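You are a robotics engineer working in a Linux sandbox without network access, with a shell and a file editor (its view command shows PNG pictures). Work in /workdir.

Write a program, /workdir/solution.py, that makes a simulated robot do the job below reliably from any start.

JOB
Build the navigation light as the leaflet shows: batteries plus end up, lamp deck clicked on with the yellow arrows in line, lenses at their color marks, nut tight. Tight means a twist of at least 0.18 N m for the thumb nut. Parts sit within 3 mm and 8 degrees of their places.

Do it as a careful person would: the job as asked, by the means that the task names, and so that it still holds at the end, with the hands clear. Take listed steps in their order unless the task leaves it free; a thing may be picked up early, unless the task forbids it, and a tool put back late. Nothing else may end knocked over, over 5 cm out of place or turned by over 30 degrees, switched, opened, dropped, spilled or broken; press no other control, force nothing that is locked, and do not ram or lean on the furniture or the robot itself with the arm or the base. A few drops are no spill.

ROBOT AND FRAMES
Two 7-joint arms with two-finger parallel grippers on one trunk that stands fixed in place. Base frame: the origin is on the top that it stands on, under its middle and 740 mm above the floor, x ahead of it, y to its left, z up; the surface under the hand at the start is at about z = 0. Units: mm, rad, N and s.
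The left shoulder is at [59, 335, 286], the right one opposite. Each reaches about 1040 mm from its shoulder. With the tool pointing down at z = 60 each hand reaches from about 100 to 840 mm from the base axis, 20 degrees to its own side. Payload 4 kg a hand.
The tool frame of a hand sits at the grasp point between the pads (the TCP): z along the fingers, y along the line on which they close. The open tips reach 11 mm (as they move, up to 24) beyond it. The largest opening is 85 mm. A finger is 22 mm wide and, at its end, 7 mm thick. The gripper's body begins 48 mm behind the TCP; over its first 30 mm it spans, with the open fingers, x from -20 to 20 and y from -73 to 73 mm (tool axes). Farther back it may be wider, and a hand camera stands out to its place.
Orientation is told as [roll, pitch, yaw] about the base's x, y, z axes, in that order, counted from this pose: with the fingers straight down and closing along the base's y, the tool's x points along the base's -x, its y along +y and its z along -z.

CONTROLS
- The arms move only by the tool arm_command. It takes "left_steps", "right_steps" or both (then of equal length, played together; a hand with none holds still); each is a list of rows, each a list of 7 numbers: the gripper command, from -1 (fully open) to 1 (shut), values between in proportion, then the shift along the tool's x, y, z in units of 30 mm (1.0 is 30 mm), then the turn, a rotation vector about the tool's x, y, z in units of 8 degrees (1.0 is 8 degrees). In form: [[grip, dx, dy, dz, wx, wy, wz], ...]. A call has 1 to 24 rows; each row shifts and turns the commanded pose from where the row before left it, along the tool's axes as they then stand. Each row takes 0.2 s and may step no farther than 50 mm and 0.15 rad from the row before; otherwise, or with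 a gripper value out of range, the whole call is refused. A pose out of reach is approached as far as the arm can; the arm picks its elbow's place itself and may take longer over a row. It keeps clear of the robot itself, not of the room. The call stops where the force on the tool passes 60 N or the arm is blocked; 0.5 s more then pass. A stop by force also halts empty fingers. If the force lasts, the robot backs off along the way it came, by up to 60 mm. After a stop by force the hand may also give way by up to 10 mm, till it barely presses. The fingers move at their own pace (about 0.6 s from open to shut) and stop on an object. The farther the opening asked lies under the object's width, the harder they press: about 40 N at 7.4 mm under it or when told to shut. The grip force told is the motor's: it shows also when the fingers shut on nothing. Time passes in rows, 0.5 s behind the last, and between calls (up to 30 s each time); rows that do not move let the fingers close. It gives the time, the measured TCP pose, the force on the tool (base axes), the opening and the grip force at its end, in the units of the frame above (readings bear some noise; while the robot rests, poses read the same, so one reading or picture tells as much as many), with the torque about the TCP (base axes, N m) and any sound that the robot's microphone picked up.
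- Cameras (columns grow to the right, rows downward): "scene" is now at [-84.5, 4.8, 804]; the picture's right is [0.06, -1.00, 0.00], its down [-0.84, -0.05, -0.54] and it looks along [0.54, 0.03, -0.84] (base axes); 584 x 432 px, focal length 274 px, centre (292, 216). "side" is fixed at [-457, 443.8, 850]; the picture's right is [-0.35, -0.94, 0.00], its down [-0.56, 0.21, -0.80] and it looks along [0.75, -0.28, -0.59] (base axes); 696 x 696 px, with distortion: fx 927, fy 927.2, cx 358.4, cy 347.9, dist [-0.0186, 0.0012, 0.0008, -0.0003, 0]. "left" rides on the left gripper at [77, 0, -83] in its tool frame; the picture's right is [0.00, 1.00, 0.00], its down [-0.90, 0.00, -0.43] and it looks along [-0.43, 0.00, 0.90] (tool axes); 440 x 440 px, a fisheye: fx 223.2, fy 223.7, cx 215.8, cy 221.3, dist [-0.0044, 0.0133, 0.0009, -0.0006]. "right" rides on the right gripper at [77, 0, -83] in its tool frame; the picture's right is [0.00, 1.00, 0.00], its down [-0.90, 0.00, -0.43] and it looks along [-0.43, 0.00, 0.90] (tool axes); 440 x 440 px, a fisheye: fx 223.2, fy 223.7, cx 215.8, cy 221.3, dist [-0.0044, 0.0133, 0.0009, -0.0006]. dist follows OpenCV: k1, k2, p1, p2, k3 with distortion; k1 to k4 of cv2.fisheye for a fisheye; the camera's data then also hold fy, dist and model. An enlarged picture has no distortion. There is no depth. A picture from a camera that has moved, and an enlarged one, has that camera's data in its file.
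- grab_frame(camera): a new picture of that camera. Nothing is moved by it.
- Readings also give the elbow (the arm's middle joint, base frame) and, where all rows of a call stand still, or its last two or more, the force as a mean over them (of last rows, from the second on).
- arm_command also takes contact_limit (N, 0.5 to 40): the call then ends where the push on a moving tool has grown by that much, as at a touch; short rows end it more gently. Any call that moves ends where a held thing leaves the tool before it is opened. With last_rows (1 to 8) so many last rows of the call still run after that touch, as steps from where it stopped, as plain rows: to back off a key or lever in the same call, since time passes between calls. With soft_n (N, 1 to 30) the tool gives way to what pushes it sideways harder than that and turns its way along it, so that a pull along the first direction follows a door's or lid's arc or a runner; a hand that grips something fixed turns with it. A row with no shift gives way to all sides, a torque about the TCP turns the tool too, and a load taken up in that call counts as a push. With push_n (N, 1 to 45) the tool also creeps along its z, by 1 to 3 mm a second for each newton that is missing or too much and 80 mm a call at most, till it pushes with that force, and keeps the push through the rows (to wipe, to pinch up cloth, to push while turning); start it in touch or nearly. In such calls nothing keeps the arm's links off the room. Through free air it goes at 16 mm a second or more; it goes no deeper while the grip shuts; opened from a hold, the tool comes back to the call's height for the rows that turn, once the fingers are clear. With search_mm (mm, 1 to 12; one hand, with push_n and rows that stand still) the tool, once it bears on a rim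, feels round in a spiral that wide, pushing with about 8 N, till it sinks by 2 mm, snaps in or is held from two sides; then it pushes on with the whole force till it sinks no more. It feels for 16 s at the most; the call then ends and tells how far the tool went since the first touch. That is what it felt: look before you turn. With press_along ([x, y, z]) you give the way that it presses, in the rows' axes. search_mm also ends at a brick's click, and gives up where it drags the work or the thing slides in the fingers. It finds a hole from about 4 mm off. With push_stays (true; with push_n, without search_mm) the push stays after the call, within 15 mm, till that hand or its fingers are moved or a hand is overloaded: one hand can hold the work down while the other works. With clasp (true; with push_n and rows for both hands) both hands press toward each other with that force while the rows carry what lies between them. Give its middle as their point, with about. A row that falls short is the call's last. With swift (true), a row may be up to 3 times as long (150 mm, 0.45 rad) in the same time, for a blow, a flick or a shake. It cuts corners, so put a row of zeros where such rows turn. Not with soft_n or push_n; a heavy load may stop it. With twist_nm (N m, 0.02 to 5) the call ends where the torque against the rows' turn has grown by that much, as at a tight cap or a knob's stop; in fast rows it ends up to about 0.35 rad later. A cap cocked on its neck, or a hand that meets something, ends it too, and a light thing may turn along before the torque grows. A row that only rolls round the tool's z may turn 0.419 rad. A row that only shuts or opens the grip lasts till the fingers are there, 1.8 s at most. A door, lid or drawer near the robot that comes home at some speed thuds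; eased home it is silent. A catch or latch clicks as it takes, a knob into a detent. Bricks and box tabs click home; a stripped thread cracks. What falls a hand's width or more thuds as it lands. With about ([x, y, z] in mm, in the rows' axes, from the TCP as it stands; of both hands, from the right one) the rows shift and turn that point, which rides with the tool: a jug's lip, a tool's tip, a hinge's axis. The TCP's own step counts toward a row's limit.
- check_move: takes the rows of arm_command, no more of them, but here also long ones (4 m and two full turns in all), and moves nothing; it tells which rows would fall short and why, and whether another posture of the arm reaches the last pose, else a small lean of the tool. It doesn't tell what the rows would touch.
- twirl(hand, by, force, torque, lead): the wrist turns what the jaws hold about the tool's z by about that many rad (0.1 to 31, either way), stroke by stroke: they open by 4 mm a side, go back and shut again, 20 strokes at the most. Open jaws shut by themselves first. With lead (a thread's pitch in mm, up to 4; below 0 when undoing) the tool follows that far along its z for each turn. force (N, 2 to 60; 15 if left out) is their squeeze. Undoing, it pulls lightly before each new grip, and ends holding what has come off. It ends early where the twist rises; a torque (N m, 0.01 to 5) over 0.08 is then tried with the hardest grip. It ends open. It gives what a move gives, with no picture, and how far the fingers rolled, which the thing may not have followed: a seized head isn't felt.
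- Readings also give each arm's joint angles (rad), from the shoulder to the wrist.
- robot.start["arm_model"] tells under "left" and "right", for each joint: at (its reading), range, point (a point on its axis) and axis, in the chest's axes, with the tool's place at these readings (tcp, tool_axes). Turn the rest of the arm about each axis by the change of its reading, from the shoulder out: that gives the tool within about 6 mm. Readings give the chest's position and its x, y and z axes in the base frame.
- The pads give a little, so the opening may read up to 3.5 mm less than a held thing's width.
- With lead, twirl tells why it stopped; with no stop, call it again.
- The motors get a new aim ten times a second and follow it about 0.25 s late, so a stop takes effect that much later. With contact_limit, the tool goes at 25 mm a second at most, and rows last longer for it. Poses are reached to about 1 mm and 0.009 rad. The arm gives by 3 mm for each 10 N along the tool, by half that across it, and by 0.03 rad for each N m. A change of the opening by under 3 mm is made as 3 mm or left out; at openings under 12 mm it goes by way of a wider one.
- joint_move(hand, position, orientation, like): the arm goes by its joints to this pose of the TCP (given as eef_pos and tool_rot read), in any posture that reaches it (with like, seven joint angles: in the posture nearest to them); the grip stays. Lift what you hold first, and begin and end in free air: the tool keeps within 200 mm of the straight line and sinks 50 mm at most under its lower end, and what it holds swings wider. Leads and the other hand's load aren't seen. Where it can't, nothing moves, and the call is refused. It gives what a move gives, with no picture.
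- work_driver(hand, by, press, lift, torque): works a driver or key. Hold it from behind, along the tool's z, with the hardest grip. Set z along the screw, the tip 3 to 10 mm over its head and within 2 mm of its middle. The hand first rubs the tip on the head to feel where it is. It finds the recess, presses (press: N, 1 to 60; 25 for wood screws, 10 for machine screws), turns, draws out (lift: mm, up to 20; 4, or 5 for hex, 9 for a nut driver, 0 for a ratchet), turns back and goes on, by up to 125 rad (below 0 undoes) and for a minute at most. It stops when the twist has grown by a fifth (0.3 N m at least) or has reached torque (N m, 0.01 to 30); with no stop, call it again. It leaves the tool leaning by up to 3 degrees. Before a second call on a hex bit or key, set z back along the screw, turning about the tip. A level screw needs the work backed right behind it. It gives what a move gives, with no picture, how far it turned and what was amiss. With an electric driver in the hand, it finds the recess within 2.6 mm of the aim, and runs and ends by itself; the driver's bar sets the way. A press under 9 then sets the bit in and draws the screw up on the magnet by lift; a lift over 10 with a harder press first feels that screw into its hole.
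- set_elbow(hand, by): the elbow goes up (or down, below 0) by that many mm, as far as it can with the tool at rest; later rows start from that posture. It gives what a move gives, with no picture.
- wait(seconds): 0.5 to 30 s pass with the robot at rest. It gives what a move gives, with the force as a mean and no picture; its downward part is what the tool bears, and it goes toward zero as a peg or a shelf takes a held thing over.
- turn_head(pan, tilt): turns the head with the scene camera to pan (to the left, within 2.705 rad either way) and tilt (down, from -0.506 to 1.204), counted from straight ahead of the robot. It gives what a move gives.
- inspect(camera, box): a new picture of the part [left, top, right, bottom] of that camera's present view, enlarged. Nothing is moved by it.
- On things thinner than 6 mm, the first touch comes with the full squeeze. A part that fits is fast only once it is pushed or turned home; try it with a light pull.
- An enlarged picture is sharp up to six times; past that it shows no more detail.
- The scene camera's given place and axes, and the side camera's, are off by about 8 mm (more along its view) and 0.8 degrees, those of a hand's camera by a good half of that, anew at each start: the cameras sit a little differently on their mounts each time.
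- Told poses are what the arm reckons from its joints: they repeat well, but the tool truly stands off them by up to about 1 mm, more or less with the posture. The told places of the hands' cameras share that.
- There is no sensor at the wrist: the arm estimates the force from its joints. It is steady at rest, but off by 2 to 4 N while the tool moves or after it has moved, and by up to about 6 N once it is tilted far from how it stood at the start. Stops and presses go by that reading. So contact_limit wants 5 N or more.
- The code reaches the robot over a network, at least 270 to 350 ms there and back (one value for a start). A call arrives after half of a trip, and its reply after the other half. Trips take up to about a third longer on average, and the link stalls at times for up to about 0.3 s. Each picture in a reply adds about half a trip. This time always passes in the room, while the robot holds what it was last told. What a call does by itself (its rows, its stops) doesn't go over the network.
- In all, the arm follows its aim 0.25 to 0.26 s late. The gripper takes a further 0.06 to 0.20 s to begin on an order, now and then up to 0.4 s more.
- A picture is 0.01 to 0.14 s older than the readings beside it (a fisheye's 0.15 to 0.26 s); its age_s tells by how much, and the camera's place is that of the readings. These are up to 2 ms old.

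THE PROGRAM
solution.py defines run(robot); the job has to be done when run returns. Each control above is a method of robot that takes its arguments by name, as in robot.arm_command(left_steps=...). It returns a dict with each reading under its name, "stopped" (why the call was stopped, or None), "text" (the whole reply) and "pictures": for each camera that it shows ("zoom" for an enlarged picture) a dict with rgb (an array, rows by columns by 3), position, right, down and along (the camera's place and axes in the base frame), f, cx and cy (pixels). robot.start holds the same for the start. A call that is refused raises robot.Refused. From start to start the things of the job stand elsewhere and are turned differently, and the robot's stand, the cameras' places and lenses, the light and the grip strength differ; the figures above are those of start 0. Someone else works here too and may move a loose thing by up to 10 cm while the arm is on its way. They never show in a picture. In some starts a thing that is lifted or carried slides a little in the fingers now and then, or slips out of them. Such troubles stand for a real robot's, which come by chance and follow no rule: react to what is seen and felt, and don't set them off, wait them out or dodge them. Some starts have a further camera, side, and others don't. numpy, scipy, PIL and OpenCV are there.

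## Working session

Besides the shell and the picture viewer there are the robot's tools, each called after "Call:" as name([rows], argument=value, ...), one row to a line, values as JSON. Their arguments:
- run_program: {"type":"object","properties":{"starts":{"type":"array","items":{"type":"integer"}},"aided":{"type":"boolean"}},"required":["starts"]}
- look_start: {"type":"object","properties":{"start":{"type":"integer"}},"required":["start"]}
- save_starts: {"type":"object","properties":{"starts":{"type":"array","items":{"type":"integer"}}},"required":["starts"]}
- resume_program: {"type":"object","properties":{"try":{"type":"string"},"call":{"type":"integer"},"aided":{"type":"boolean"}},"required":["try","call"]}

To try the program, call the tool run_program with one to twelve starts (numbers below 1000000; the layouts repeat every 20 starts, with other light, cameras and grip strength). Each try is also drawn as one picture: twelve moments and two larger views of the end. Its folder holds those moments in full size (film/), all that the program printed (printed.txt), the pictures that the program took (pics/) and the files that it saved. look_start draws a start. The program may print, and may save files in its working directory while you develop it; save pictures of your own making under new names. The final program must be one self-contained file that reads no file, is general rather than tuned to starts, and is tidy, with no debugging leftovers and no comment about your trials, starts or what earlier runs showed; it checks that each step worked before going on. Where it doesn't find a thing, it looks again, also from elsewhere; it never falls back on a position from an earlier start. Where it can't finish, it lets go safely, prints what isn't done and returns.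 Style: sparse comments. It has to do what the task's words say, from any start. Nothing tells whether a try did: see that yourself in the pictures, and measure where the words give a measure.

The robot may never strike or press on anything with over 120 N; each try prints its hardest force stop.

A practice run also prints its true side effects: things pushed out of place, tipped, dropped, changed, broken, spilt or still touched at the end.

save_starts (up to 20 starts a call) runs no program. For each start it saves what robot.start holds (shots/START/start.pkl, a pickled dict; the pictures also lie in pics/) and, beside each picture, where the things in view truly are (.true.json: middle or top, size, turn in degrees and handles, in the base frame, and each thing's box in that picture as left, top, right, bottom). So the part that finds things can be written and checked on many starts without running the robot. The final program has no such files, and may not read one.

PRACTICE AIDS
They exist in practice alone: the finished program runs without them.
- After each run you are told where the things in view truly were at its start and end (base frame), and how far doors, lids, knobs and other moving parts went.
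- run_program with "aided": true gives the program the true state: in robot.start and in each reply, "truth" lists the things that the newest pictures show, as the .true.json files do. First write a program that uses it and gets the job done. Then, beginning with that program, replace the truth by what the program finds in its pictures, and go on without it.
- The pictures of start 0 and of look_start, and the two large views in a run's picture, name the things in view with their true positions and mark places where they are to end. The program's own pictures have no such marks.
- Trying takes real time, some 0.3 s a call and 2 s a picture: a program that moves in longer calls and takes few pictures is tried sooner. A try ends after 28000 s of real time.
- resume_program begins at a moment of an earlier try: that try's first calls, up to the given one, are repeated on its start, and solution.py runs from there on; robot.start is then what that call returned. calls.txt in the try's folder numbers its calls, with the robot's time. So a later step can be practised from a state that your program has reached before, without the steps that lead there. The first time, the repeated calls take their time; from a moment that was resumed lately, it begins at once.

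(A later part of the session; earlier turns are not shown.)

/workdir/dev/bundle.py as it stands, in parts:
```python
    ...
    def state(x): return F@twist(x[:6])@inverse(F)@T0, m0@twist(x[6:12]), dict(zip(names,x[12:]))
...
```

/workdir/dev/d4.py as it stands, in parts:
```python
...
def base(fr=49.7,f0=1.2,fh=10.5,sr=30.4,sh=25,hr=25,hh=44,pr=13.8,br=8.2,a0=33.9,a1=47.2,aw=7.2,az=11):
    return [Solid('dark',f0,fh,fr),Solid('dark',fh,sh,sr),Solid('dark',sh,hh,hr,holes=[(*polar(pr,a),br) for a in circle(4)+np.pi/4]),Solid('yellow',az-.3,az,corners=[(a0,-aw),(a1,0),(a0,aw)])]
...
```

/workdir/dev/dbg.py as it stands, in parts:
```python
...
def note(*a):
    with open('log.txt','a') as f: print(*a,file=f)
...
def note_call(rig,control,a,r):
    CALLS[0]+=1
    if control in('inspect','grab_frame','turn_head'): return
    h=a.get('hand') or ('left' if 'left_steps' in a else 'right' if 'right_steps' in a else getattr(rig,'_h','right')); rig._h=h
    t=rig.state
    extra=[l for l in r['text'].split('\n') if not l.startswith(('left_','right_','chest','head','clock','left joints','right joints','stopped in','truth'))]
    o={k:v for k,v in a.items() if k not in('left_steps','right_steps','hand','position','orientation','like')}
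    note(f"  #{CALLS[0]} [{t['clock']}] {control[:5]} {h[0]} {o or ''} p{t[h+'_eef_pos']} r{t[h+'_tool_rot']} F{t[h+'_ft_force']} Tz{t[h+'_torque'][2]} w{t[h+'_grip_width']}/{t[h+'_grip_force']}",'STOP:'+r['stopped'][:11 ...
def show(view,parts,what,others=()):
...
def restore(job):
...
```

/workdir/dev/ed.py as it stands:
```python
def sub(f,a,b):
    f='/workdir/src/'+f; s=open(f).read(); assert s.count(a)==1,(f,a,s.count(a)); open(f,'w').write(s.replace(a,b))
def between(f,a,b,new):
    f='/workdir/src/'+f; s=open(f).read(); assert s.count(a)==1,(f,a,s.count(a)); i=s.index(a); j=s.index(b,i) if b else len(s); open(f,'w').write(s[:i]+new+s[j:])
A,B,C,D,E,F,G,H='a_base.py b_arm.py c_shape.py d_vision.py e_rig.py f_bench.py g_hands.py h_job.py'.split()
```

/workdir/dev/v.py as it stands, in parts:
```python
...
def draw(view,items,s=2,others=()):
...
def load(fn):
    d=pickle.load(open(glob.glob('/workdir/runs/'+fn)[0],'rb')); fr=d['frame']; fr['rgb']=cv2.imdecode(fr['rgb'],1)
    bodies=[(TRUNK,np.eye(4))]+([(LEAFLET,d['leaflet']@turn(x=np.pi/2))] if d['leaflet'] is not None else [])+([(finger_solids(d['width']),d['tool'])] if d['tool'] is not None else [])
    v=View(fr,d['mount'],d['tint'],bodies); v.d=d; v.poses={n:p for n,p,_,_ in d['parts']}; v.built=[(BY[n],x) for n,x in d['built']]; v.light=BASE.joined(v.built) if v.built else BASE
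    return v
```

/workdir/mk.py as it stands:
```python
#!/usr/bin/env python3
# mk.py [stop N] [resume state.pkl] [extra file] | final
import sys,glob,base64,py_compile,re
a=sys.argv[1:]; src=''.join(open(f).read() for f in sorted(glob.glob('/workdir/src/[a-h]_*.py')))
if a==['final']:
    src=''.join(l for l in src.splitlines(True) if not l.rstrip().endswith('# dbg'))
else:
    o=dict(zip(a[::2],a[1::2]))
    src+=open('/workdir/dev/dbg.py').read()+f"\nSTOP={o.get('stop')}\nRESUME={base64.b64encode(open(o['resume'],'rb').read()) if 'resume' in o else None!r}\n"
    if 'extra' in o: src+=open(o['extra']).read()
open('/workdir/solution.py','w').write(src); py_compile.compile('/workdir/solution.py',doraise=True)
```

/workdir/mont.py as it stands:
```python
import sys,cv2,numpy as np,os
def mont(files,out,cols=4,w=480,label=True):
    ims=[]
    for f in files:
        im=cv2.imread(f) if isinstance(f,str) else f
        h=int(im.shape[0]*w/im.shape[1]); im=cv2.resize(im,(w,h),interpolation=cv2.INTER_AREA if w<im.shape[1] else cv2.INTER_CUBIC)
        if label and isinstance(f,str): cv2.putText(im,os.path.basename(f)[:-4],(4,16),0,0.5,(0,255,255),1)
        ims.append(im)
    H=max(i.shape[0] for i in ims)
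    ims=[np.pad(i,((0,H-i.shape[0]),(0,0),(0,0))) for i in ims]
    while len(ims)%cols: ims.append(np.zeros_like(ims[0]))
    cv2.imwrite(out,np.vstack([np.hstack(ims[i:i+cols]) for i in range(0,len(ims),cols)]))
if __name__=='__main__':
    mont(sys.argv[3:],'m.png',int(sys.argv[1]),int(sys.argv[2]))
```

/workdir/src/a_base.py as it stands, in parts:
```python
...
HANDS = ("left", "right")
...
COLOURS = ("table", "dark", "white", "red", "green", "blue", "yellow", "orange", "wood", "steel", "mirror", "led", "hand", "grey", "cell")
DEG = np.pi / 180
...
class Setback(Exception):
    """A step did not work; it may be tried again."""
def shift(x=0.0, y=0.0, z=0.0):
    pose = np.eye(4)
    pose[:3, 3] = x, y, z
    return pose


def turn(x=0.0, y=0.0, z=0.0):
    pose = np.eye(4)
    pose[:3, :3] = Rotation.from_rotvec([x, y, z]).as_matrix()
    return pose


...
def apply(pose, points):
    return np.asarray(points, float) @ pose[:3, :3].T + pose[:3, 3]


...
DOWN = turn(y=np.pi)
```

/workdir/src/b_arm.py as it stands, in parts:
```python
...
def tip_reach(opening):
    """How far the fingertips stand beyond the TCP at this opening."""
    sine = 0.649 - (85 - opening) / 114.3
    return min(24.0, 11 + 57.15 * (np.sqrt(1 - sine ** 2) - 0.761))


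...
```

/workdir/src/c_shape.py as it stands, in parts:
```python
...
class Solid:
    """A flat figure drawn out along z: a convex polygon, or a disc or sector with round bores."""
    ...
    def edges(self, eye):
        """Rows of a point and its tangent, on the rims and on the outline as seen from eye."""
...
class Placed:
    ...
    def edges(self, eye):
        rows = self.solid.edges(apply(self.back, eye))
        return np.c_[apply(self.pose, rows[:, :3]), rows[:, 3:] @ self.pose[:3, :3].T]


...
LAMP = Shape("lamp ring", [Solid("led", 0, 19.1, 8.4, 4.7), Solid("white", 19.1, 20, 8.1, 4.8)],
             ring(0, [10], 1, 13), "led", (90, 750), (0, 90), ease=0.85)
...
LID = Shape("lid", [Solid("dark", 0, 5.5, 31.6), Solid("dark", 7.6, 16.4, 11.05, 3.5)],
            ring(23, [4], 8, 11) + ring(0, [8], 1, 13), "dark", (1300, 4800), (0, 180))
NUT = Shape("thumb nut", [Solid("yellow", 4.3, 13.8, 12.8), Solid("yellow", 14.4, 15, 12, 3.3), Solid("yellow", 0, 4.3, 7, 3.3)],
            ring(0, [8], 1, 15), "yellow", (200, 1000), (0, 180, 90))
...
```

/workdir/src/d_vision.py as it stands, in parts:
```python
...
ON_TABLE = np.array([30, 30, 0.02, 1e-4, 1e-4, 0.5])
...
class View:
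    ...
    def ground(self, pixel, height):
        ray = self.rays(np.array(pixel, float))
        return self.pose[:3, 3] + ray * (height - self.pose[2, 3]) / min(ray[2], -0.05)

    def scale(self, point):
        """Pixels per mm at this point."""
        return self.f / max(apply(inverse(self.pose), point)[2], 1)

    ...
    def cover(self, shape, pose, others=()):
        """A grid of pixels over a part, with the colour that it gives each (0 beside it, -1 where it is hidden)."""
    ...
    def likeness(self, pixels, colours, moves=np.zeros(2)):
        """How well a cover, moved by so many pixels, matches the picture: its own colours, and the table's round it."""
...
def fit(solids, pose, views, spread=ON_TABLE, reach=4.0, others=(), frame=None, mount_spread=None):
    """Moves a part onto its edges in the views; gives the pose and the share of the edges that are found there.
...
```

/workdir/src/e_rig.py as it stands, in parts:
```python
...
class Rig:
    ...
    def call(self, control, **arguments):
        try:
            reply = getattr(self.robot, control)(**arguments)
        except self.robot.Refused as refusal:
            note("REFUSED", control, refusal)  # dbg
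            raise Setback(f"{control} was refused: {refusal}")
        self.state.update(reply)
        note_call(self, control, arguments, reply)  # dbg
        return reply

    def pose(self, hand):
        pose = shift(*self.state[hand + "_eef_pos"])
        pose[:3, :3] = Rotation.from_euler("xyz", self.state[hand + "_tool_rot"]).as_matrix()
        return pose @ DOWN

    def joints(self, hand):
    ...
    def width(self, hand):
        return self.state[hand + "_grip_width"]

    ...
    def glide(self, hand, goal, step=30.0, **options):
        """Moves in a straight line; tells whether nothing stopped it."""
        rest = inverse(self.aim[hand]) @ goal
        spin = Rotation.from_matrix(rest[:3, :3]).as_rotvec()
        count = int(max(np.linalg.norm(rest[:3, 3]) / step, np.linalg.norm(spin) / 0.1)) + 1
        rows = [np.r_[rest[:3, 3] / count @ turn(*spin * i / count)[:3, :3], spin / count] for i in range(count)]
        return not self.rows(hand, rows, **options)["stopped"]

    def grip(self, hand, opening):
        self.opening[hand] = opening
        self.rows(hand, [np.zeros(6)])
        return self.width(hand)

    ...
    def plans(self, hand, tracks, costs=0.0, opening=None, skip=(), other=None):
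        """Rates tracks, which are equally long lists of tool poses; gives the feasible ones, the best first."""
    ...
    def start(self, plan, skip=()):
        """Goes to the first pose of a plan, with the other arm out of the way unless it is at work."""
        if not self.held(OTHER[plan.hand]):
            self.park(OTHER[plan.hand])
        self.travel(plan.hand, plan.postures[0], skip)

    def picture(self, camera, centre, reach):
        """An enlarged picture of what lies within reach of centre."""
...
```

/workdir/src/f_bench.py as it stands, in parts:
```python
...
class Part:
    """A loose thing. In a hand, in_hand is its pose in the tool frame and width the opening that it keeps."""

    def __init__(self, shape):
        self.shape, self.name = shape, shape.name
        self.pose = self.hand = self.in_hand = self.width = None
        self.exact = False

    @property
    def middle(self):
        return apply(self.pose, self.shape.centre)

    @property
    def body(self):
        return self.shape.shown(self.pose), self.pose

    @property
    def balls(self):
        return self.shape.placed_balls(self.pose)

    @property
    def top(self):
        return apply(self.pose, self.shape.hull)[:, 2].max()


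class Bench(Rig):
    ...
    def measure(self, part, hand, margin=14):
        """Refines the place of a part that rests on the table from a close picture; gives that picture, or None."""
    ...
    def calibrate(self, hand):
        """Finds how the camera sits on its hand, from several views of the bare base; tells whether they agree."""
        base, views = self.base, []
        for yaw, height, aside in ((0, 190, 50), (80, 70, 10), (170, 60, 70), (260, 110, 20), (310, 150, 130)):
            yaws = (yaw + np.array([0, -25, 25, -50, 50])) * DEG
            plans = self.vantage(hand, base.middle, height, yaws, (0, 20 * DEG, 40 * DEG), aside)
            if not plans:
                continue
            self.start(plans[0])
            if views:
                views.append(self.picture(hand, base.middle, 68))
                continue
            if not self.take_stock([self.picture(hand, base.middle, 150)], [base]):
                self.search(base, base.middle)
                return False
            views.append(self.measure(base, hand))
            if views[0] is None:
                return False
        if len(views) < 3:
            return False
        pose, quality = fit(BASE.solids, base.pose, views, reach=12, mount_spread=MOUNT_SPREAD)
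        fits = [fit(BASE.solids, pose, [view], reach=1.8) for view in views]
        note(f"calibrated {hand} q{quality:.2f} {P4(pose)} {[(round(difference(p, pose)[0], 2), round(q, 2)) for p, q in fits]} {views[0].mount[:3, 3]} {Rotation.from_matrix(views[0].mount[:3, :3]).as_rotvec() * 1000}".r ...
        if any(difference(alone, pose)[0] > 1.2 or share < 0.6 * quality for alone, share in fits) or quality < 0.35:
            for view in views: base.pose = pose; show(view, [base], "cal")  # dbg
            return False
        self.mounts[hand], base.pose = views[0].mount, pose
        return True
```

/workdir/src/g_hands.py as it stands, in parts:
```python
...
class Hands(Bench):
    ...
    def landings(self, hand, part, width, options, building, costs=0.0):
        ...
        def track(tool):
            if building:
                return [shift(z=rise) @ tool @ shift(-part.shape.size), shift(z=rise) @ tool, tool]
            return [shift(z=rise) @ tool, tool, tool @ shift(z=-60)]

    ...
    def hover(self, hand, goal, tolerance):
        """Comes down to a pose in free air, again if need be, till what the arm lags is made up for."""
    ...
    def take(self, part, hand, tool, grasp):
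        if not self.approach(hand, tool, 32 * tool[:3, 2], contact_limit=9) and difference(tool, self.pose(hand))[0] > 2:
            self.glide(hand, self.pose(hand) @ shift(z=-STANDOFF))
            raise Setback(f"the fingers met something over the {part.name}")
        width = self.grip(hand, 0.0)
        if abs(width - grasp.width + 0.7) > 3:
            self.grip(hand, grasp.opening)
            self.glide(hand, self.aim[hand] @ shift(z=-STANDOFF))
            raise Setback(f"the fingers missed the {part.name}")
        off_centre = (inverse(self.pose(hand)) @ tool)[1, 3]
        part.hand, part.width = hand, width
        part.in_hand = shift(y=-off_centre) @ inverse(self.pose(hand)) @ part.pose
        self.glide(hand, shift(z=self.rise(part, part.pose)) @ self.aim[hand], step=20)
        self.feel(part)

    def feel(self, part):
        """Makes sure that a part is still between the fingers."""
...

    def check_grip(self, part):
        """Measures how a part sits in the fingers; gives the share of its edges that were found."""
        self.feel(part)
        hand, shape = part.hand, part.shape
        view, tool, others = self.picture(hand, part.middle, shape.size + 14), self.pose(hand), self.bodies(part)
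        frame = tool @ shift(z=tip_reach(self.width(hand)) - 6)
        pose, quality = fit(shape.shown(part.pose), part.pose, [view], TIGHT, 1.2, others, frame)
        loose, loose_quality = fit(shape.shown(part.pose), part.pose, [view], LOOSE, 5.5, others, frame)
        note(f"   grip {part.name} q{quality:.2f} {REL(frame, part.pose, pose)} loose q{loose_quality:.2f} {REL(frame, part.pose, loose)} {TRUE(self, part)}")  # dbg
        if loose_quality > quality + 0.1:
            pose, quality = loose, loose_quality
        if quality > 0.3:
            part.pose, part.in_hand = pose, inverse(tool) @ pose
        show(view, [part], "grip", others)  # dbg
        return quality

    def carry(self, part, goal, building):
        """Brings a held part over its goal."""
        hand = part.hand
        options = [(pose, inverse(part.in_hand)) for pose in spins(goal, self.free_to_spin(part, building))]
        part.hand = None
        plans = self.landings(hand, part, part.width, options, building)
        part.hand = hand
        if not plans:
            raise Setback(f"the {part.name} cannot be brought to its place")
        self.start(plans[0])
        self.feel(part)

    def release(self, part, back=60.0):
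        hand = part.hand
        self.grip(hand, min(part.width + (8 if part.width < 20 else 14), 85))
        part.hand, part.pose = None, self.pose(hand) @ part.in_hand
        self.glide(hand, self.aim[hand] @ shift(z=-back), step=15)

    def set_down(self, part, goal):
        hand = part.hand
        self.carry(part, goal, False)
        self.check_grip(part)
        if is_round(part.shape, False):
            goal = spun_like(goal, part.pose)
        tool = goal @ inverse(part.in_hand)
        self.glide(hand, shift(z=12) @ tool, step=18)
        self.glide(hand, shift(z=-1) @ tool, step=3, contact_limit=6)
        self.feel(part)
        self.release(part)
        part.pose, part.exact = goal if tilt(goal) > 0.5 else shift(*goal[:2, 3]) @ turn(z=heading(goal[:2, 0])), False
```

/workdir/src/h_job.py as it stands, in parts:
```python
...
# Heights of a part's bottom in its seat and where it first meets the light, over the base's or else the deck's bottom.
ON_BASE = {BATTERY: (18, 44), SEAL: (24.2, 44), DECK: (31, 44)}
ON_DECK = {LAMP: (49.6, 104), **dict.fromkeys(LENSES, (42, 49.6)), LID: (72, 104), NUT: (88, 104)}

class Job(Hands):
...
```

```bash
cd /workdir; cut -c1-330 runs/018_start2/log.txt; python mont.py 3 430 $(ls runs/018_start2/film/* | tail -6)
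```

```text
STATE 119 4
pick seal ring left True cost 0.16 tool (431.8 -37.8 26.5|y150.0 t0.0) goal (282.2 114.5 24.2|y50.2 t0.0)
  #120 [191.8] joint l  p[431.7, -38.0, 111.3] r[-0.003, 0.0, 2.618] F[-0.5, -0.1, 0.9] Tz-0.01 w22.4/0.1  
  #121 [193.3] arm_c l  p[431.7, -37.8, 111.5] r[-0.003, 0.002, 2.62] F[-0.7, -0.5, 0.8] Tz-0.01 w25.5/0.0  
   measure seal ring 0.85 (442.6 -13.1 0.0|y-0.0 t0.0) was (444.6 -15.7 0.0|y0.0 t0.0) TRUE d[ 0.6 -2.7  0. ] y73.0 t0
  #123 [195.2] arm_c l  p[429.9, -35.3, 58.7] r[0.003, 0.002, 2.62] F[-0.3, 0.3, 0.7] Tz0.06 w25.5/0.1  
  #124 [197.4] arm_c l {'contact_limit': 9} p[429.8, -35.3, 26.4] r[0.003, 0.003, 2.62] F[0.3, 0.4, -0.1] Tz0.06 w25.5/0.0  
  #125 [198.8] arm_c l  p[429.8, -35.3, 26.3] r[0.003, 0.002, 2.62] F[0.3, 0.5, -0.1] Tz0.07 w6.8/42.8  
  #126 [200.4] arm_c l  p[429.7, -34.9, 98.8] r[0.003, 0.002, 2.62] F[-2.1, 1.2, -1.2] Tz-0.15 w6.8/41.9  
  #127 [203.2] joint l  p[264.0, 77.5, 116.4] r[0.005, 0.005, 3.107] F[1.0, 0.6, 0.8] Tz0.0 w0.0/34.4 STOP:stopped (left hand): the held thing left the tool; the commanded pose is now the measured one stopped (left hand): the held thing left the tool; the commanded pose is now the measured one
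```

View /workdir/m.png

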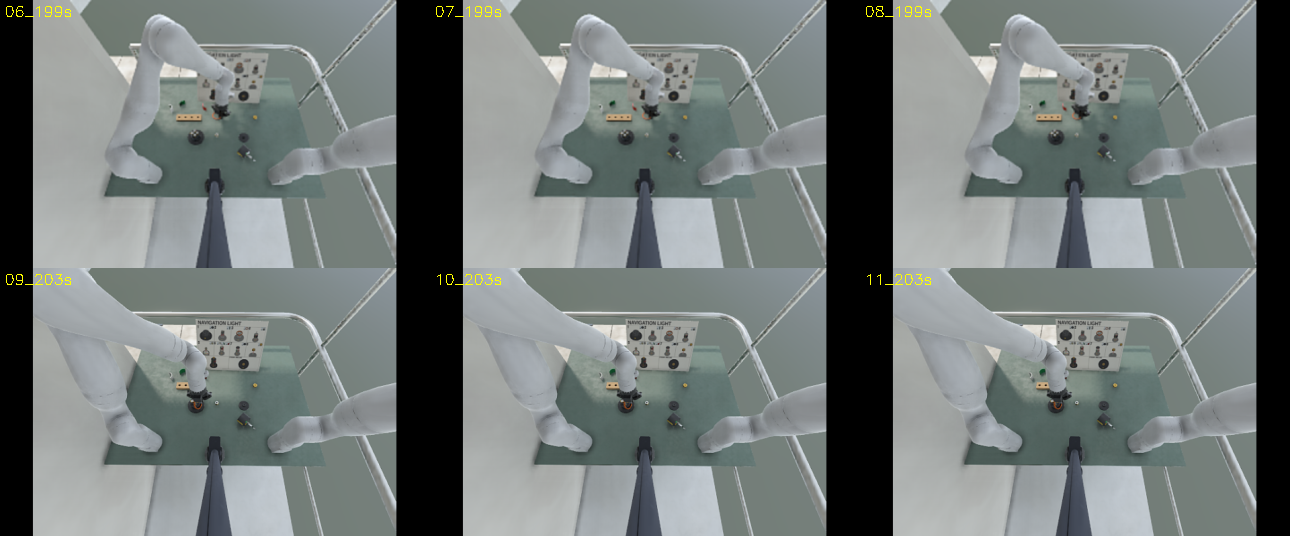

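```bash
cd /workdir/dev; python - <<'X'
from ed import *
sub(E,'''        note_call(self, control, arguments, reply)  # dbg
''','''        note_call(self, control, arguments, reply)  # dbg
        for part in filter(None, map(self.held, HANDS)):
            part.pose = self.pose(part.hand) @ part.in_hand
            if self.width(part.hand) < 1.5 or "left the tool" in (reply.get("stopped") or ""):
                self.aim[part.hand] = self.pose(part.hand)
                part.lose()
                raise Setback(f"the {part.name} slipped out of the hand")
''')
sub(F,'''    @property
    def middle(self):''','''    def lose(self):
        self.hand, self.exact = None, False
        self.pose = shift(*self.middle[:2]) @ self.shape.rests[0]

    @property
    def middle(self):''')
between(G,'''        self.feel(part)

    def feel(self, part):''','''        hand, shape = part.hand, part.shape
        view, tool''','''
    def check_grip(self, part):
        """Measures how a part sits in the fingers; gives the share of its edges that were found."""
''')
sub(G,'''        self.start(plans[0])
        self.feel(part)
''','''        self.start(plans[0])
''')
sub(G,'''        self.feel(part)
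        self.release(part)''','''        self.release(part)''')
sub(G,'''        self.grip(hand, min(part.width + (8 if part.width < 20 else 14), 85))
        part.hand, part.pose = None, self.pose(hand) @ part.in_hand
''','''        part.hand = None
        self.grip(hand, min(part.width + (8 if part.width < 20 else 14), 85))
''')
sub(G,"tool @ shift(-part.shape.size), shift","tool @ shift(-45 - min(part.shape.size, 32)), shift")
X
cd ..; ./mk.py resume runs/016_start2/state_119.pkl stop 6
```

```text
(no output)
```

Call:
resume_program(try="016_start2", call=119, aided=true)

```text
start 2: the program ran to its end; ended at 292 s after 54 calls; force stops 0; side effects: none; picture: runs/019_start2/film.png
truly, at the start (base frame, mm): light base middle [284.0, 115.0, 22.0], turned -40.0 degrees; battery middle [271.0, 216.0, 25.0], turned -79.0 degrees; battery middle [543.0, 392.0, 25.0], turned -130.0 degrees; battery middle [360.0, -2.0, 25.0], turned -171.0 degrees; battery middle [255.0, -87.0, 25.0], turned 13.0 degrees; seal ring middle [444.0, -13.0, 4.0], turned 73.0 degrees; lamp ring middle [296.0, -11.0, 10.0], turned -86.0 degrees; lens segment middle [496.0, 74.0, 18.0], turned 127.0 degrees; lens segment middle [530.0, 224.0, 18.0], turned 38.0 degrees; lens segment middle [490.0, 291.0, 18.0], turned -69.0 degrees; lid middle [285.0, -175.0, 8.0], turned 19.0 degrees; lamp deck middle [167.0, -182.0, 32.0], turned -36.0 degrees; thumb nut middle [426.0, -258.0, 8.0], turned -48.0 degrees; cell block middle [420.0, 168.0, 9.0], turned -90.0 degrees; navigation light leaflet middle [651.0, -92.0, 133.0], turned -92.0 degrees
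truly, at the end (base frame, mm): light base middle [283.0, 116.0, 22.0], turned -40.0 degrees; battery middle [284.0, 102.0, 43.0], turned -44.0 degrees; battery middle [269.0, 115.0, 43.0], turned 138.0 degrees; battery middle [281.0, 130.0, 43.0], turned -156.0 degrees; battery middle [297.0, 118.0, 43.0], turned -42.0 degrees; seal ring middle [283.0, 117.0, 28.0], turned 104.0 degrees; lamp ring middle [296.0, -11.0, 10.0], turned -86.0 degrees; lens segment middle [496.0, 74.0, 18.0], turned 127.0 degrees; lens segment middle [530.0, 224.0, 18.0], turned 38.0 degrees; lens segment middle [490.0, 291.0, 18.0], turned -69.0 degrees; lid middle [285.0, -175.0, 8.0], turned 19.0 degrees; lamp deck middle [283.0, 116.0, 84.0], turned -39.0 degrees; thumb nut middle [426.0, -258.0, 8.0], turned -48.0 degrees; cell block middle [420.0, 168.0, 9.0], turned -90.0 degrees; navigation light leaflet middle [651.0, -92.0, 133.0], turned -92.0 degrees
```

```bash
cd /workdir; L=runs/019_start2/log.txt; grep -v '^  #' $L | cut -c1-170; grep '^  #' $L | tail -12 | cut -c1-400; python mont.py 3 430 $(ls runs/019_start2/o*confirm.jpg; ls runs/019_start2/o*grip.jpg | tail -1)
```

```text
STATE 119 4
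pick seal ring left True cost 0.20 tool (431.8 -37.8 26.5|y150.0 t0.0) goal (282.2 114.5 24.2|y50.2 t0.0)
   measure seal ring 0.86 (442.5 -13.1 0.0|y-0.0 t0.0) was (444.6 -15.7 0.0|y0.0 t0.0) TRUE d[ 0.6 -2.7  0. ] y73.0 t0
   measure base 0.83 (282.6 115.0 -0.0|y49.9 t0.0) was (282.2 114.5 -0.0|y50.2 t0.0) TRUE d[-1.8 -0.5 12.2] y-40.0 t0
   grip seal ring q0.82 [-0.0 -0.2 -0.2|0.1 -0.2 -0.0] loose q0.91 [-0.2 -0.2 -1.1|0.1 -3.2 0.3] TRUE d[-0.  -1.2  0.4] y104.0 t0
   seal ring height 42.8 off [ 0.17 -0.14]
   measure base 0.70 (282.2 115.2 -0.0|y50.1 t0.0) was (282.6 115.0 -0.0|y49.9 t0.0) TRUE d[-1.4  0.  12.2] y-40.0 t0
   confirm seal ring q0.45 (-1.3 1.5 27.4|y-140.0 t0.3) TRUE d[-2.8  1.2 -9.6] y104.0 t15
STATE 138 5
pick lamp deck left False cost 4.03 tool (178.8 -163.5 39.7|y53.7 t29.7) goal (399.6 -83.9 10.4|y30.0 t20.0)
   measure lamp deck 0.75 (202.7 -143.5 30.4|y-133.7 t88.5) was (199.3 -147.4 30.4|y-134.9 t88.5) TRUE d[-4.4 -2.2 -0.2] y-36.0 t89
   grip lamp deck q0.31 [-0.1 0.0 -0.0|-0.0 -0.1 -0.1] loose q0.55 [-1.1 0.2 -1.6|0.0 0.5 -0.3] TRUE d[0.4 0.4 0.3] y178.0 t20
pick lamp deck left True cost 0.93 tool (399.6 -83.9 74.8|y70.0 t0.0) goal (282.2 115.2 31.0|y50.1 t0.0)
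   measure lamp deck 0.85 (388.7 -88.7 -0.0|y-80.4 t0.0) was (399.6 -83.9 0.0|y-150.0 t0.0) TRUE d[ 9.6  4.1 -0. ] y-170.0 t0
pick lamp deck left True cost 0.57 tool (388.7 -88.7 74.8|y59.6 t0.0) goal (282.2 115.2 31.0|y50.1 t0.0)
   measure lamp deck 0.79 (389.0 -88.6 -0.0|y-80.4 t0.0) was (388.7 -88.7 -0.0|y-80.4 t0.0) TRUE d[-1.3 -0.7 -0. ] y-170.0 t0
   measure base 0.77 (282.5 115.0 -0.0|y49.9 t0.0) was (282.2 115.2 -0.0|y50.1 t0.0) TRUE d[-1.8  0.2 12.2] y-40.0 t0
   grip lamp deck q0.42 [-0.1 -0.1 -0.1|0.0 -0.4 -0.0] loose q0.68 [-2.2 0.5 2.9|-0.0 -1.1 -2.0] TRUE d[2.2 1.3 3. ] y-37.0 t0
   lamp deck height 3.0 off [-0.03 -0.45]
   lamp deck height 2.7 off [ 0.5  -0.36]
   lamp deck height 1.5 off [ 0.42 -0.11]
   lamp deck height -3.4 off [1.05 0.12]
   measure base 0.96 (281.1 116.0 -0.0|y49.9 t0.0) was (282.5 115.0 -0.0|y49.9 t0.0) TRUE d[-0.5 -1.  12.2] y-40.0 t0
   confirm lamp deck q0.72 (-0.2 -0.2 31.9|y1.0 t0.7) TRUE d[-1.2 -0.3 -0.1] y-39.0 t0
STATE 173 6
  #158 [265.2] arm_c l {'contact_limit': 9} p[389.0, -88.7, 73.9] r[0.002, -0.002, 1.038] F[-1.4, 1.9, 0.5] Tz0.13 w27.5/0.0  
  #159 [266.6] arm_c l  p[389.1, -88.8, 74.2] r[0.002, -0.002, 1.038] F[-1.6, 1.5, 0.3] Tz0.14 w8.8/42.5  
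  #160 [268.2] arm_c l  p[389.0, -88.8, 146.5] r[0.002, -0.002, 1.038] F[-2.5, 1.3, -0.8] Tz0.01 w8.8/42.4  
  #161 [276.0] joint l  p[206.3, 102.4, 164.2] r[0.005, -0.003, -2.966] F[0.3, 2.4, -0.7] Tz-0.06 w8.8/42.7  
  #164 [279.0] arm_c l  p[285.3, 115.8, 164.3] r[-0.002, 0.019, -3.004] F[-0.8, 1.6, 0.2] Tz0.0 w8.8/42.9  
  #165 [280.4] arm_c l  p[284.8, 115.4, 125.2] r[-0.002, 0.021, -3.004] F[-1.1, -0.9, -0.3] Tz0.0 w8.8/42.9  
  #166 [282.3] arm_c l {'contact_limit': 7} p[284.3, 115.0, 111.1] r[-0.002, 0.019, -3.004] F[-2.3, 2.3, 1.6] Tz0.13 w8.8/43.1 STOP:stopped in row 4 (left hand): the force on the tool changed by as much as was asked; the commanded pose now li 
  #167 [283.9] arm_c l {'push_n': 10} p[284.9, 115.1, 110.8] r[-0.002, 0.018, -3.004] F[-3.3, 3.6, 11.2] Tz0.14 w8.8/42.8  
  #168 [285.5] arm_c l {'push_n': 25} p[284.8, 115.5, 109.6] r[0.0, 0.018, -3.004] F[-5.0, 5.4, 24.5] Tz0.11 w8.8/42.7  heard: snap
  #169 [287.1] arm_c l {'push_n': 45} p[285.2, 115.7, 104.7] r[0.0, 0.021, -3.004] F[-4.1, 6.1, 37.3] Tz0.11 w8.8/43.6  
  #170 [289.3] arm_c l  p[284.4, 116.5, 104.4] r[-0.002, 0.019, -3.004] F[0.0, -0.4, 1.0] Tz0.07 w16.7/0.1  
  #171 [290.7] arm_c l  p[284.0, 115.8, 132.9] r[0.0, 0.021, -3.004] F[-2.3, 1.4, -0.6] Tz-0.18 w16.7/0.0  
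```

View /workdir/m.png

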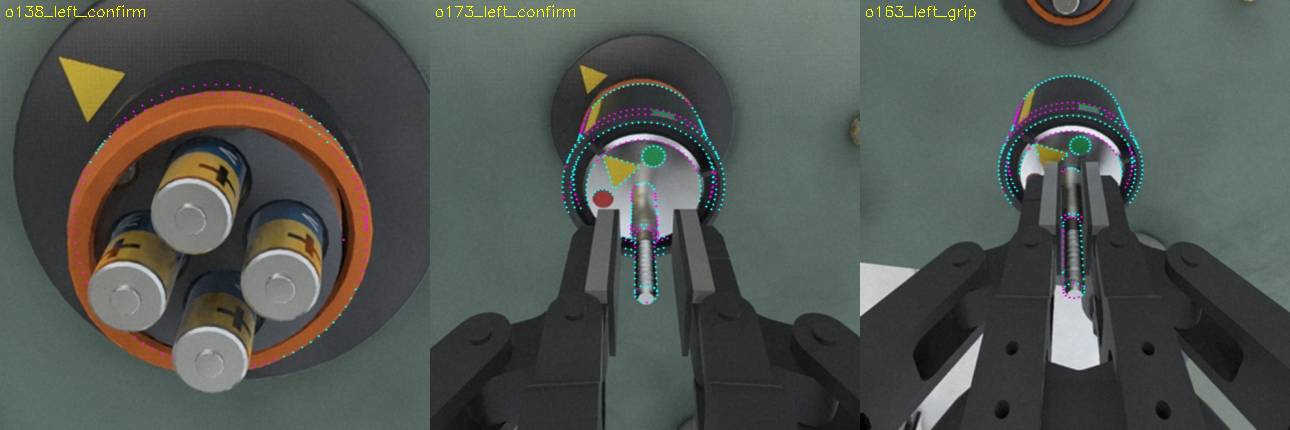

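```bash
cd /workdir; cat > dev/y2.py <<'E'

def tr(job,name):
    t=[t for t in job.state.get('truth') or [] if name in t['name']]
    return [(t['centre'],t['tilt']) for t in t]
def run(robot):
    warnings.simplefilter('ignore')
    job=Job(robot); restore(job); h='left'; base=job.base
    def look():
        v=job.picture(h,apply(base.pose,[0,0,35]),45); note('   TRUTH',tr(job,'seal'),tr(job,'base')); show(v,[],'look'); job.measure(base,h)
    def go(yaw,w):
        tool=shift(*base.pose[:3,3])@turn(z=yaw*DEG)@DOWN@shift(z=-tip_reach(w))
        job.opening[h]=w; job.glide(h,shift(z=85)@tool); return tool
    look()
    for yaw in (-90,-135,-180):
        tool=go(yaw,52.5); job.hover(h,shift(z=62)@tool,.4)
        job.glide(h,shift(z=31)@tool,step=5,contact_limit=12); note('   tip',job.pose(h)[2,3]-tip_reach(52.5))
        job.glide(h,shift(z=100)@tool); look()
E
./mk.py resume runs/016_start2/state_136.pkl extra dev/y2.py
```

```text
(no output)
```

Call:
resume_program(try="016_start2", call=136, aided=true)

```text
start 2: the program ran to its end; ended at 260 s after 37 calls; force stops 0; side effects: none; picture: runs/020_start2/film.png
truly, at the start (base frame, mm): light base middle [284.0, 115.0, 22.0], turned -40.0 degrees; battery middle [271.0, 216.0, 25.0], turned -79.0 degrees; battery middle [543.0, 392.0, 25.0], turned -130.0 degrees; battery middle [360.0, -2.0, 25.0], turned -171.0 degrees; battery middle [255.0, -87.0, 25.0], turned 13.0 degrees; seal ring middle [444.0, -13.0, 4.0], turned 73.0 degrees; lamp ring middle [296.0, -11.0, 10.0], turned -86.0 degrees; lens segment middle [496.0, 74.0, 18.0], turned 127.0 degrees; lens segment middle [530.0, 224.0, 18.0], turned 38.0 degrees; lens segment middle [490.0, 291.0, 18.0],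 turned -69.0 degrees; lid middle [285.0, -175.0, 8.0], turned 19.0 degrees; lamp deck middle [167.0, -182.0, 32.0], turned -36.0 degrees; thumb nut middle [426.0, -258.0, 8.0], turned -48.0 degrees; cell block middle [420.0, 168.0, 9.0], turned -90.0 degrees; navigation light leaflet middle [651.0, -92.0, 133.0], turned -92.0 degrees
truly, at the end (base frame, mm): light base middle [282.0, 116.0, 22.0], turned -40.0 degrees; battery middle [283.0, 102.0, 43.0], turned -44.0 degrees; battery middle [268.0, 115.0, 43.0], turned 139.0 degrees; battery middle [281.0, 130.0, 43.0], turned -156.0 degrees; battery middle [296.0, 117.0, 43.0], turned -42.0 degrees; seal ring middle [345.0, 17.0, 4.0], turned 41.0 degrees; lamp ring middle [296.0, -11.0, 10.0], turned -86.0 degrees; lens segment middle [496.0, 74.0, 18.0], turned 127.0 degrees; lens segment middle [530.0, 224.0, 18.0], turned 38.0 degrees; lens segment middle [490.0, 291.0, 18.0], turned -69.0 degrees; lid middle [285.0, -175.0, 8.0], turned 19.0 degrees; lamp deck middle [167.0, -182.0, 32.0], turned -36.0 degrees; thumb nut middle [426.0, -258.0, 8.0], turned -48.0 degrees; cell block middle [420.0, 168.0, 9.0], turned -90.0 degrees; navigation light leaflet middle [651.0, -92.0, 133.0], turned -92.0 degrees
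```

```bash
cd /workdir; L=runs/020_start2/log.txt; grep -E 'TRUTH|tip|contact' $L | cut -c1-200;  python mont.py 4 320 runs/020_start2/o*look.jpg
```

```text
   TRUTH [([345.0, 17.0, 4.0], 0)] [([284.0, 115.0, 22.0], 0)]
  #150 [231.2] arm_c l {'contact_limit': 12} p[282.0, 115.9, 52.3] r[0.005, -0.002, -1.571] F[2.1, 0.6, 3.4] Tz0.1 w53.0/1.6  
   tip 31.576468643465503
   TRUTH [([345.0, 17.0, 4.0], 0)] [([282.0, 115.0, 22.0], 0)]
  #163 [248.2] arm_c l {'contact_limit': 12} p[280.9, 116.1, 51.8] r[-0.002, -0.002, -2.353] F[0.6, 0.9, 0.7] Tz0.01 w52.7/0.1  
   tip 31.076468643465503
   TRUTH [([345.0, 17.0, 4.0], 0)] [([282.0, 116.0, 22.0], 0)]
  #170 [257.9] arm_c l {'contact_limit': 12} p[280.4, 115.7, 51.6] r[0.002, -0.003, 3.138] F[-1.0, 0.4, -0.8] Tz0.11 w52.7/0.1  
   tip 30.876468643465508
   TRUTH [([345.0, 17.0, 4.0], 0)] [([282.0, 116.0, 22.0], 0)]
```

View /workdir/m.png

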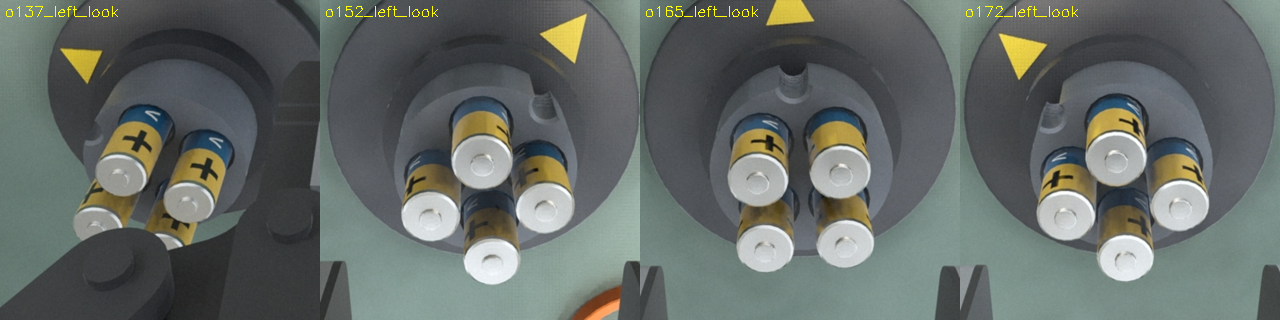

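```bash
cd /workdir; tail -2 runs/019_start2/calls.txt; python - <<'E'
import pickle
d=pickle.load(open('runs/019_start2/state_173.pkl','rb'))
d['built'][-1][1][2,3]=32
pickle.dump(d,open('runs/019_start2/state_173.pkl','wb'))
E
cd dev; python - <<'X'
from ed import *
sub(H,"DECK: (31, 44)","DECK: (32, 44)")
sub(H,"(42, 49.6)), LID: (72, 104), NUT: (88, 104)}","(42.9, 49.6)), LID: (74, 104), NUT: (90, 104)}")
sub(G,"min(part.width + (8 if part.width < 20 else 14), 85)","np.clip(part.width + (7 if part.width < 20 else 14), 12.2, 85)")
X
cd ..; ./mk.py resume runs/019_start2/state_173.pkl stop 11
```

```text
172 291.0 s inspect
173 291.8 s inspect
```

Call:
resume_program(try="019_start2", call=173, aided=true)

```text
start 2: the program crashed; ended at 349 s after 34 calls; force stops 0; side effects: none; picture: runs/021_start2/film.png
truly, at the start (base frame, mm): light base middle [284.0, 115.0, 22.0], turned -40.0 degrees; battery middle [271.0, 216.0, 25.0], turned -79.0 degrees; battery middle [543.0, 392.0, 25.0], turned -130.0 degrees; battery middle [360.0, -2.0, 25.0], turned -171.0 degrees; battery middle [255.0, -87.0, 25.0], turned 13.0 degrees; seal ring middle [444.0, -13.0, 4.0], turned 73.0 degrees; lamp ring middle [296.0, -11.0, 10.0], turned -86.0 degrees; lens segment middle [496.0, 74.0, 18.0], turned 127.0 degrees; lens segment middle [530.0, 224.0, 18.0], turned 38.0 degrees; lens segment middle [490.0, 291.0, 18.0], turned -69.0 degrees; lid middle [285.0, -175.0, 8.0], turned 19.0 degrees; lamp deck middle [167.0, -182.0, 32.0], turned -36.0 degrees; thumb nut middle [426.0, -258.0, 8.0], turned -48.0 degrees; cell block middle [420.0, 168.0, 9.0], turned -90.0 degrees; navigation light leaflet middle [651.0, -92.0, 133.0], turned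 -92.0 degrees
truly, at the end (base frame, mm): light base middle [284.0, 115.0, 22.0], turned -40.0 degrees; battery middle [285.0, 101.0, 43.0], turned -44.0 degrees; battery middle [271.0, 114.0, 44.0], turned 140.0 degrees; battery middle [282.0, 129.0, 43.0], turned -156.0 degrees; battery middle [298.0, 117.0, 43.0], turned -42.0 degrees; seal ring middle [284.0, 115.0, 28.0], turned 105.0 degrees; lamp ring middle [296.0, -11.0, 10.0], turned -86.0 degrees; lens segment middle [496.0, 74.0, 18.0], turned 127.0 degrees; lens segment middle [530.0, 224.0, 18.0], turned 38.0 degrees; lens segment middle [490.0, 291.0, 18.0], turned -69.0 degrees; lid middle [285.0, -175.0, 8.0], turned 19.0 degrees; lamp deck middle [297.0, 116.0, 91.0], turned -64.0 degrees; thumb nut middle [426.0, -258.0, 8.0], turned -48.0 degrees; cell block middle [420.0, 168.0, 9.0], turned -90.0 degrees; navigation light leaflet middle [651.0, -92.0, 133.0], turned -92.0 degrees
Traceback (most recent call last):
  File "solution.py", line 1545, in run
    job.build_in(shape)
    ~~~~~~~~~~~~^^^^^^^
  File "solution.py", line 1526, in build_in
    move = self.pick(part, lambda: self.choose(part))
  File "solution.py", line 1331, in pick
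    raise Setback(f"the {part.name} does not keep its place")
<run_path>.Setback: the lamp ring does not keep its place
```

```bash
cd /workdir; L=runs/021_start2/log.txt; grep -v '^  #' $L | cut -c1-170 | head -12; python mont.py 3 430 $(ls runs/021_start2/o*.jpg | head -3)
```

```text
STATE 173 6
pick lamp ring left True cost 0.10 tool (294.7 -13.4 31.0|y160.0 t0.0) goal (281.1 116.0 81.6|y49.9 t0.0)
   measure lamp ring 0.39 (295.1 -11.9 0.0|y0.0 t0.0) was (294.7 -13.4 0.0|y-0.0 t0.0) TRUE d[-1.3 -2.4  0. ] y-86.0 t0
search lamp ring [294.74 -13.43  10.  ]
   seen lamp ring 0.63 (295.2 -11.0 0.0|y0.0 t0.0) was None
pick lamp ring left True cost 0.19 tool (295.2 -11.0 31.0|y-160.0 t0.0) goal (281.1 116.0 81.6|y49.9 t0.0)
   measure lamp ring 0.37 (296.0 -11.8 0.0|y0.0 t0.0) was (295.2 -11.0 0.0|y0.0 t0.0) TRUE d[-0.8 -0.   0. ] y-86.0 t0
search lamp ring [295.16 -11.04  10.  ]
   seen lamp ring 0.64 (294.9 -11.5 0.0|y-0.0 t0.0) was None
pick lamp ring left True cost 0.16 tool (294.9 -11.5 31.0|y-140.0 t0.0) goal (281.1 116.0 81.6|y49.9 t0.0)
   measure lamp ring 0.36 (295.3 -10.4 0.0|y-0.0 t0.0) was (294.9 -11.5 0.0|y-0.0 t0.0) TRUE d[-1.1 -0.5  0. ] y-86.0 t0
search lamp ring [294.9  -11.46  10.  ]
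```

View /workdir/m.png

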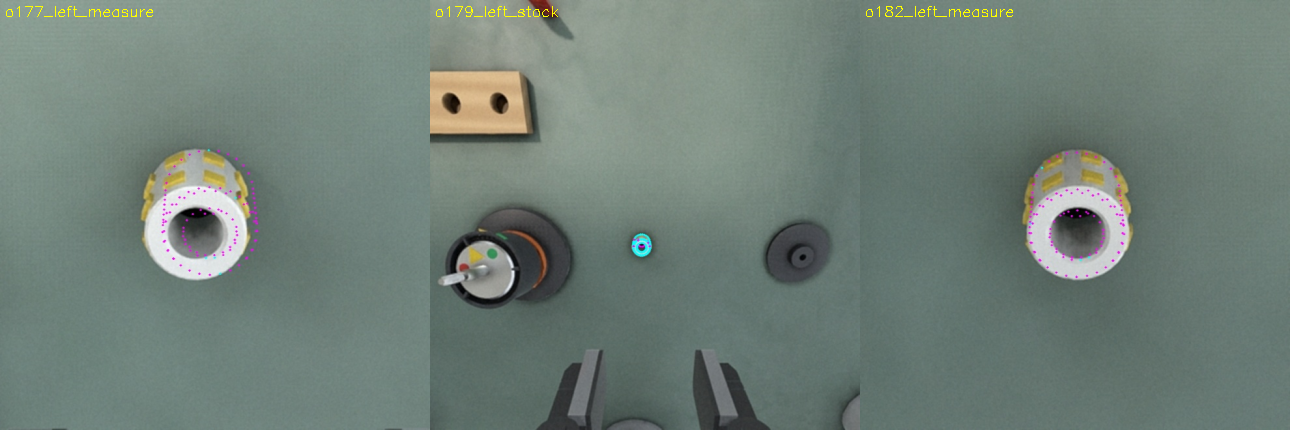

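```bash
cd /workdir/dev; cat > t7.py <<'E'
from v import *
ims=[]
for n in ('177','182'):
    v=load(f'021*/v{n}_left.pkl'); P=v.poses['lamp ring']
    for reach in (2.7,8):
        p,q=fit(LAMP.solids,P,[v],reach=reach,frame=shift(*apply(P,LAMP.centre)))
        print(n,reach,p[:2,3],round(q,2),v.likeness(*v.cover(LAMP,p)),v.scale(p[:3,3]))
    ims.append(draw(v,[(LAMP.solids,p,'')],3)[400:950,400:950])
    ims.append(cv2.resize((np.dstack([v.share[COLOURS.index(c)] for c in ('white','table','led')])*255).astype('u1'),None,fx=3,fy=3)[400:950,400:950])
mont.mont(ims,'/workdir/m.png',4,400)
E
python t7.py
```

```text
177 2.7 [295.11 -11.92] 0.37 (np.float64(0.9413465975469748), np.float64(0.6577849785486857)) 5.313876814037877
177 8 [295.62 -11.43] 0.27 (np.float64(0.9544540271664557), np.float64(0.6908340454101562)) 5.317141908117457
182 2.7 [295.45 -10.41] 0.27 (np.float64(0.9482812531494691), np.float64(0.6348547684518915)) 5.314186962440278
182 8 [296.05 -11.62] 0.3 (np.float64(0.9470925708766587), np.float64(0.658292938390544)) 5.316222050160181
```

View /workdir/m.png

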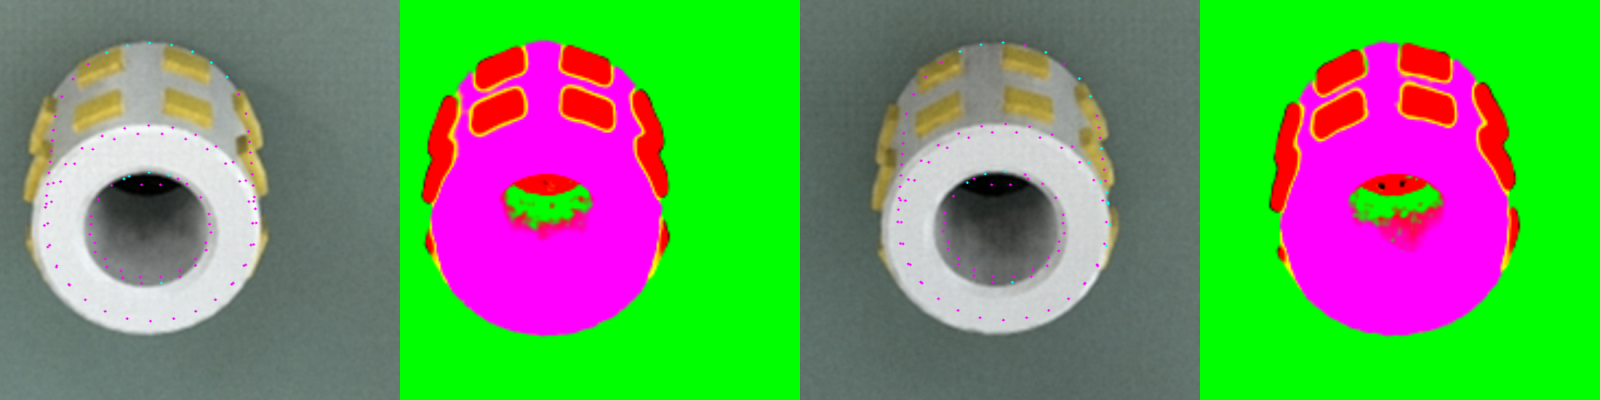

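```bash
cd /workdir/dev; cat > t8.py <<'E'
from v import *
for n in ('177','182'):
    v=load(f'021*/v{n}_left.pkl'); P=v.poses['lamp ring']
    g=v.features[...,0]; m=(g>0.85*np.percentile(g,99.5)).astype('u1')
    cs,h=cv2.findContours(m,cv2.RETR_CCOMP,cv2.CHAIN_APPROX_NONE)
    for c in sorted(cs,key=len)[-2:]:
        pts=np.array([v.ground(p,20)[:2] for p in c[:,0]]); A=np.c_[2*pts,np.ones(len(pts))]; s=np.linalg.lstsq(A,(pts**2).sum(1),rcond=None)[0]
        print(n,s[:2],np.sqrt(s[2]+s[:2]@s[:2]),v.f,v.pose[:3,3],v.d['tool'][:3,3])
E
python t8.py; grep -h -i 'lamp ring' ../runs/01[0-4]*/log.txt | grep -E 'measure|grip' | cut -c1-150| head; grep -A8 'pick lamp ring' ../runs/01[0-4]*/log.txt | grep -o 'w[0-9.]*/4[0-9.]*' | head -3
```

```text
177 [295.65 -11.31] 5.256032487362466 1147.7 [370.38 -39.38 201.08] [294.7 -13.5 115.6]
177 [295.66 -11.19] 8.9000786576213 1147.7 [370.38 -39.38 201.08] [294.7 -13.5 115.6]
182 [295.73 -11.42] 5.327626866112501 1147.7 [369.4   17.58 201.6 ] [295.1 -11.4 116.4]
182 [295.71 -11.25] 8.831145884590033 1147.7 [369.4   17.58 201.6 ] [295.1 -11.4 116.4]
```

```bash
cd /workdir/dev; cat > opt.py <<'E'
from v import *
def optimise(make,params,cases,steps=(.4,.2,.1),spread=ON_TABLE):
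    """cases: (view,pose,others)"""
    cases=[list(c) for c in cases]
    def score(p,update=False):
        s=make(*p); t=0
        for c in cases:
            pose,q=fit(s,c[1],[c[0]],spread,reach=2.7 if update else 1.2,others=c[2]); 
            if update: c[1]=pose
            P,nr,off,st,idl=c[0].edges(s,pose,c[2],.8)
            t+=(st*np.exp(-(off/c[0].scale(pose[:3,3])/.3)**2)).sum()/idl.sum()
        return t/len(cases)
    p=np.array(params,float); best=score(p,True); print('start',p,round(best,3))
    for st in steps:
        for _ in range(2):
            for i in range(len(p)):
                for d in (st,-st):
                    while True:
                        q=p.copy(); q[i]+=d; s=score(q)
                        if s>best+1e-3: p,best=q,s
                        else: break
            best=score(p,True)
    print('end  ',p,round(best,3)); return p,cases
E
cat > t9.py <<'E'
from opt import *
vs=[load(f[14:]) for f in sorted(glob.glob('/workdir/runs/021*/v*_left.pkl'))]; vs=[v for v in vs if v.f>1000][:4]
P=shift(295.7,-11.25)
p,c=optimise(lambda r,rt,b,h:[Solid("led",0,h-.6,r,b-.4),Solid("white",h-.6,h,rt,b)],[9,8.9,5.3,20],[(v,P,()) for v in vs])
p,c=optimise(lambda r,b,h:[Solid("led",0,h,r,b)],[8.9,5.3,20],[(v,P,()) for v in vs])
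print([fit([Solid("led",0,p[2],p[0],p[1])],P,[v])[1] for v in vs])
E
python t9.py
```

```text
start [ 9.   8.9  5.3 20. ] 0.507
end   [ 9.2  8.9  5.3 19.1] 0.563
start [ 8.9  5.3 20. ] 0.467
end   [ 9.   5.8 19.4] 0.531
[np.float64(0.6327917172962402), np.float64(0.6383571726818112), np.float64(0.6250776837032889), np.float64(0.6221174292379239)]
```

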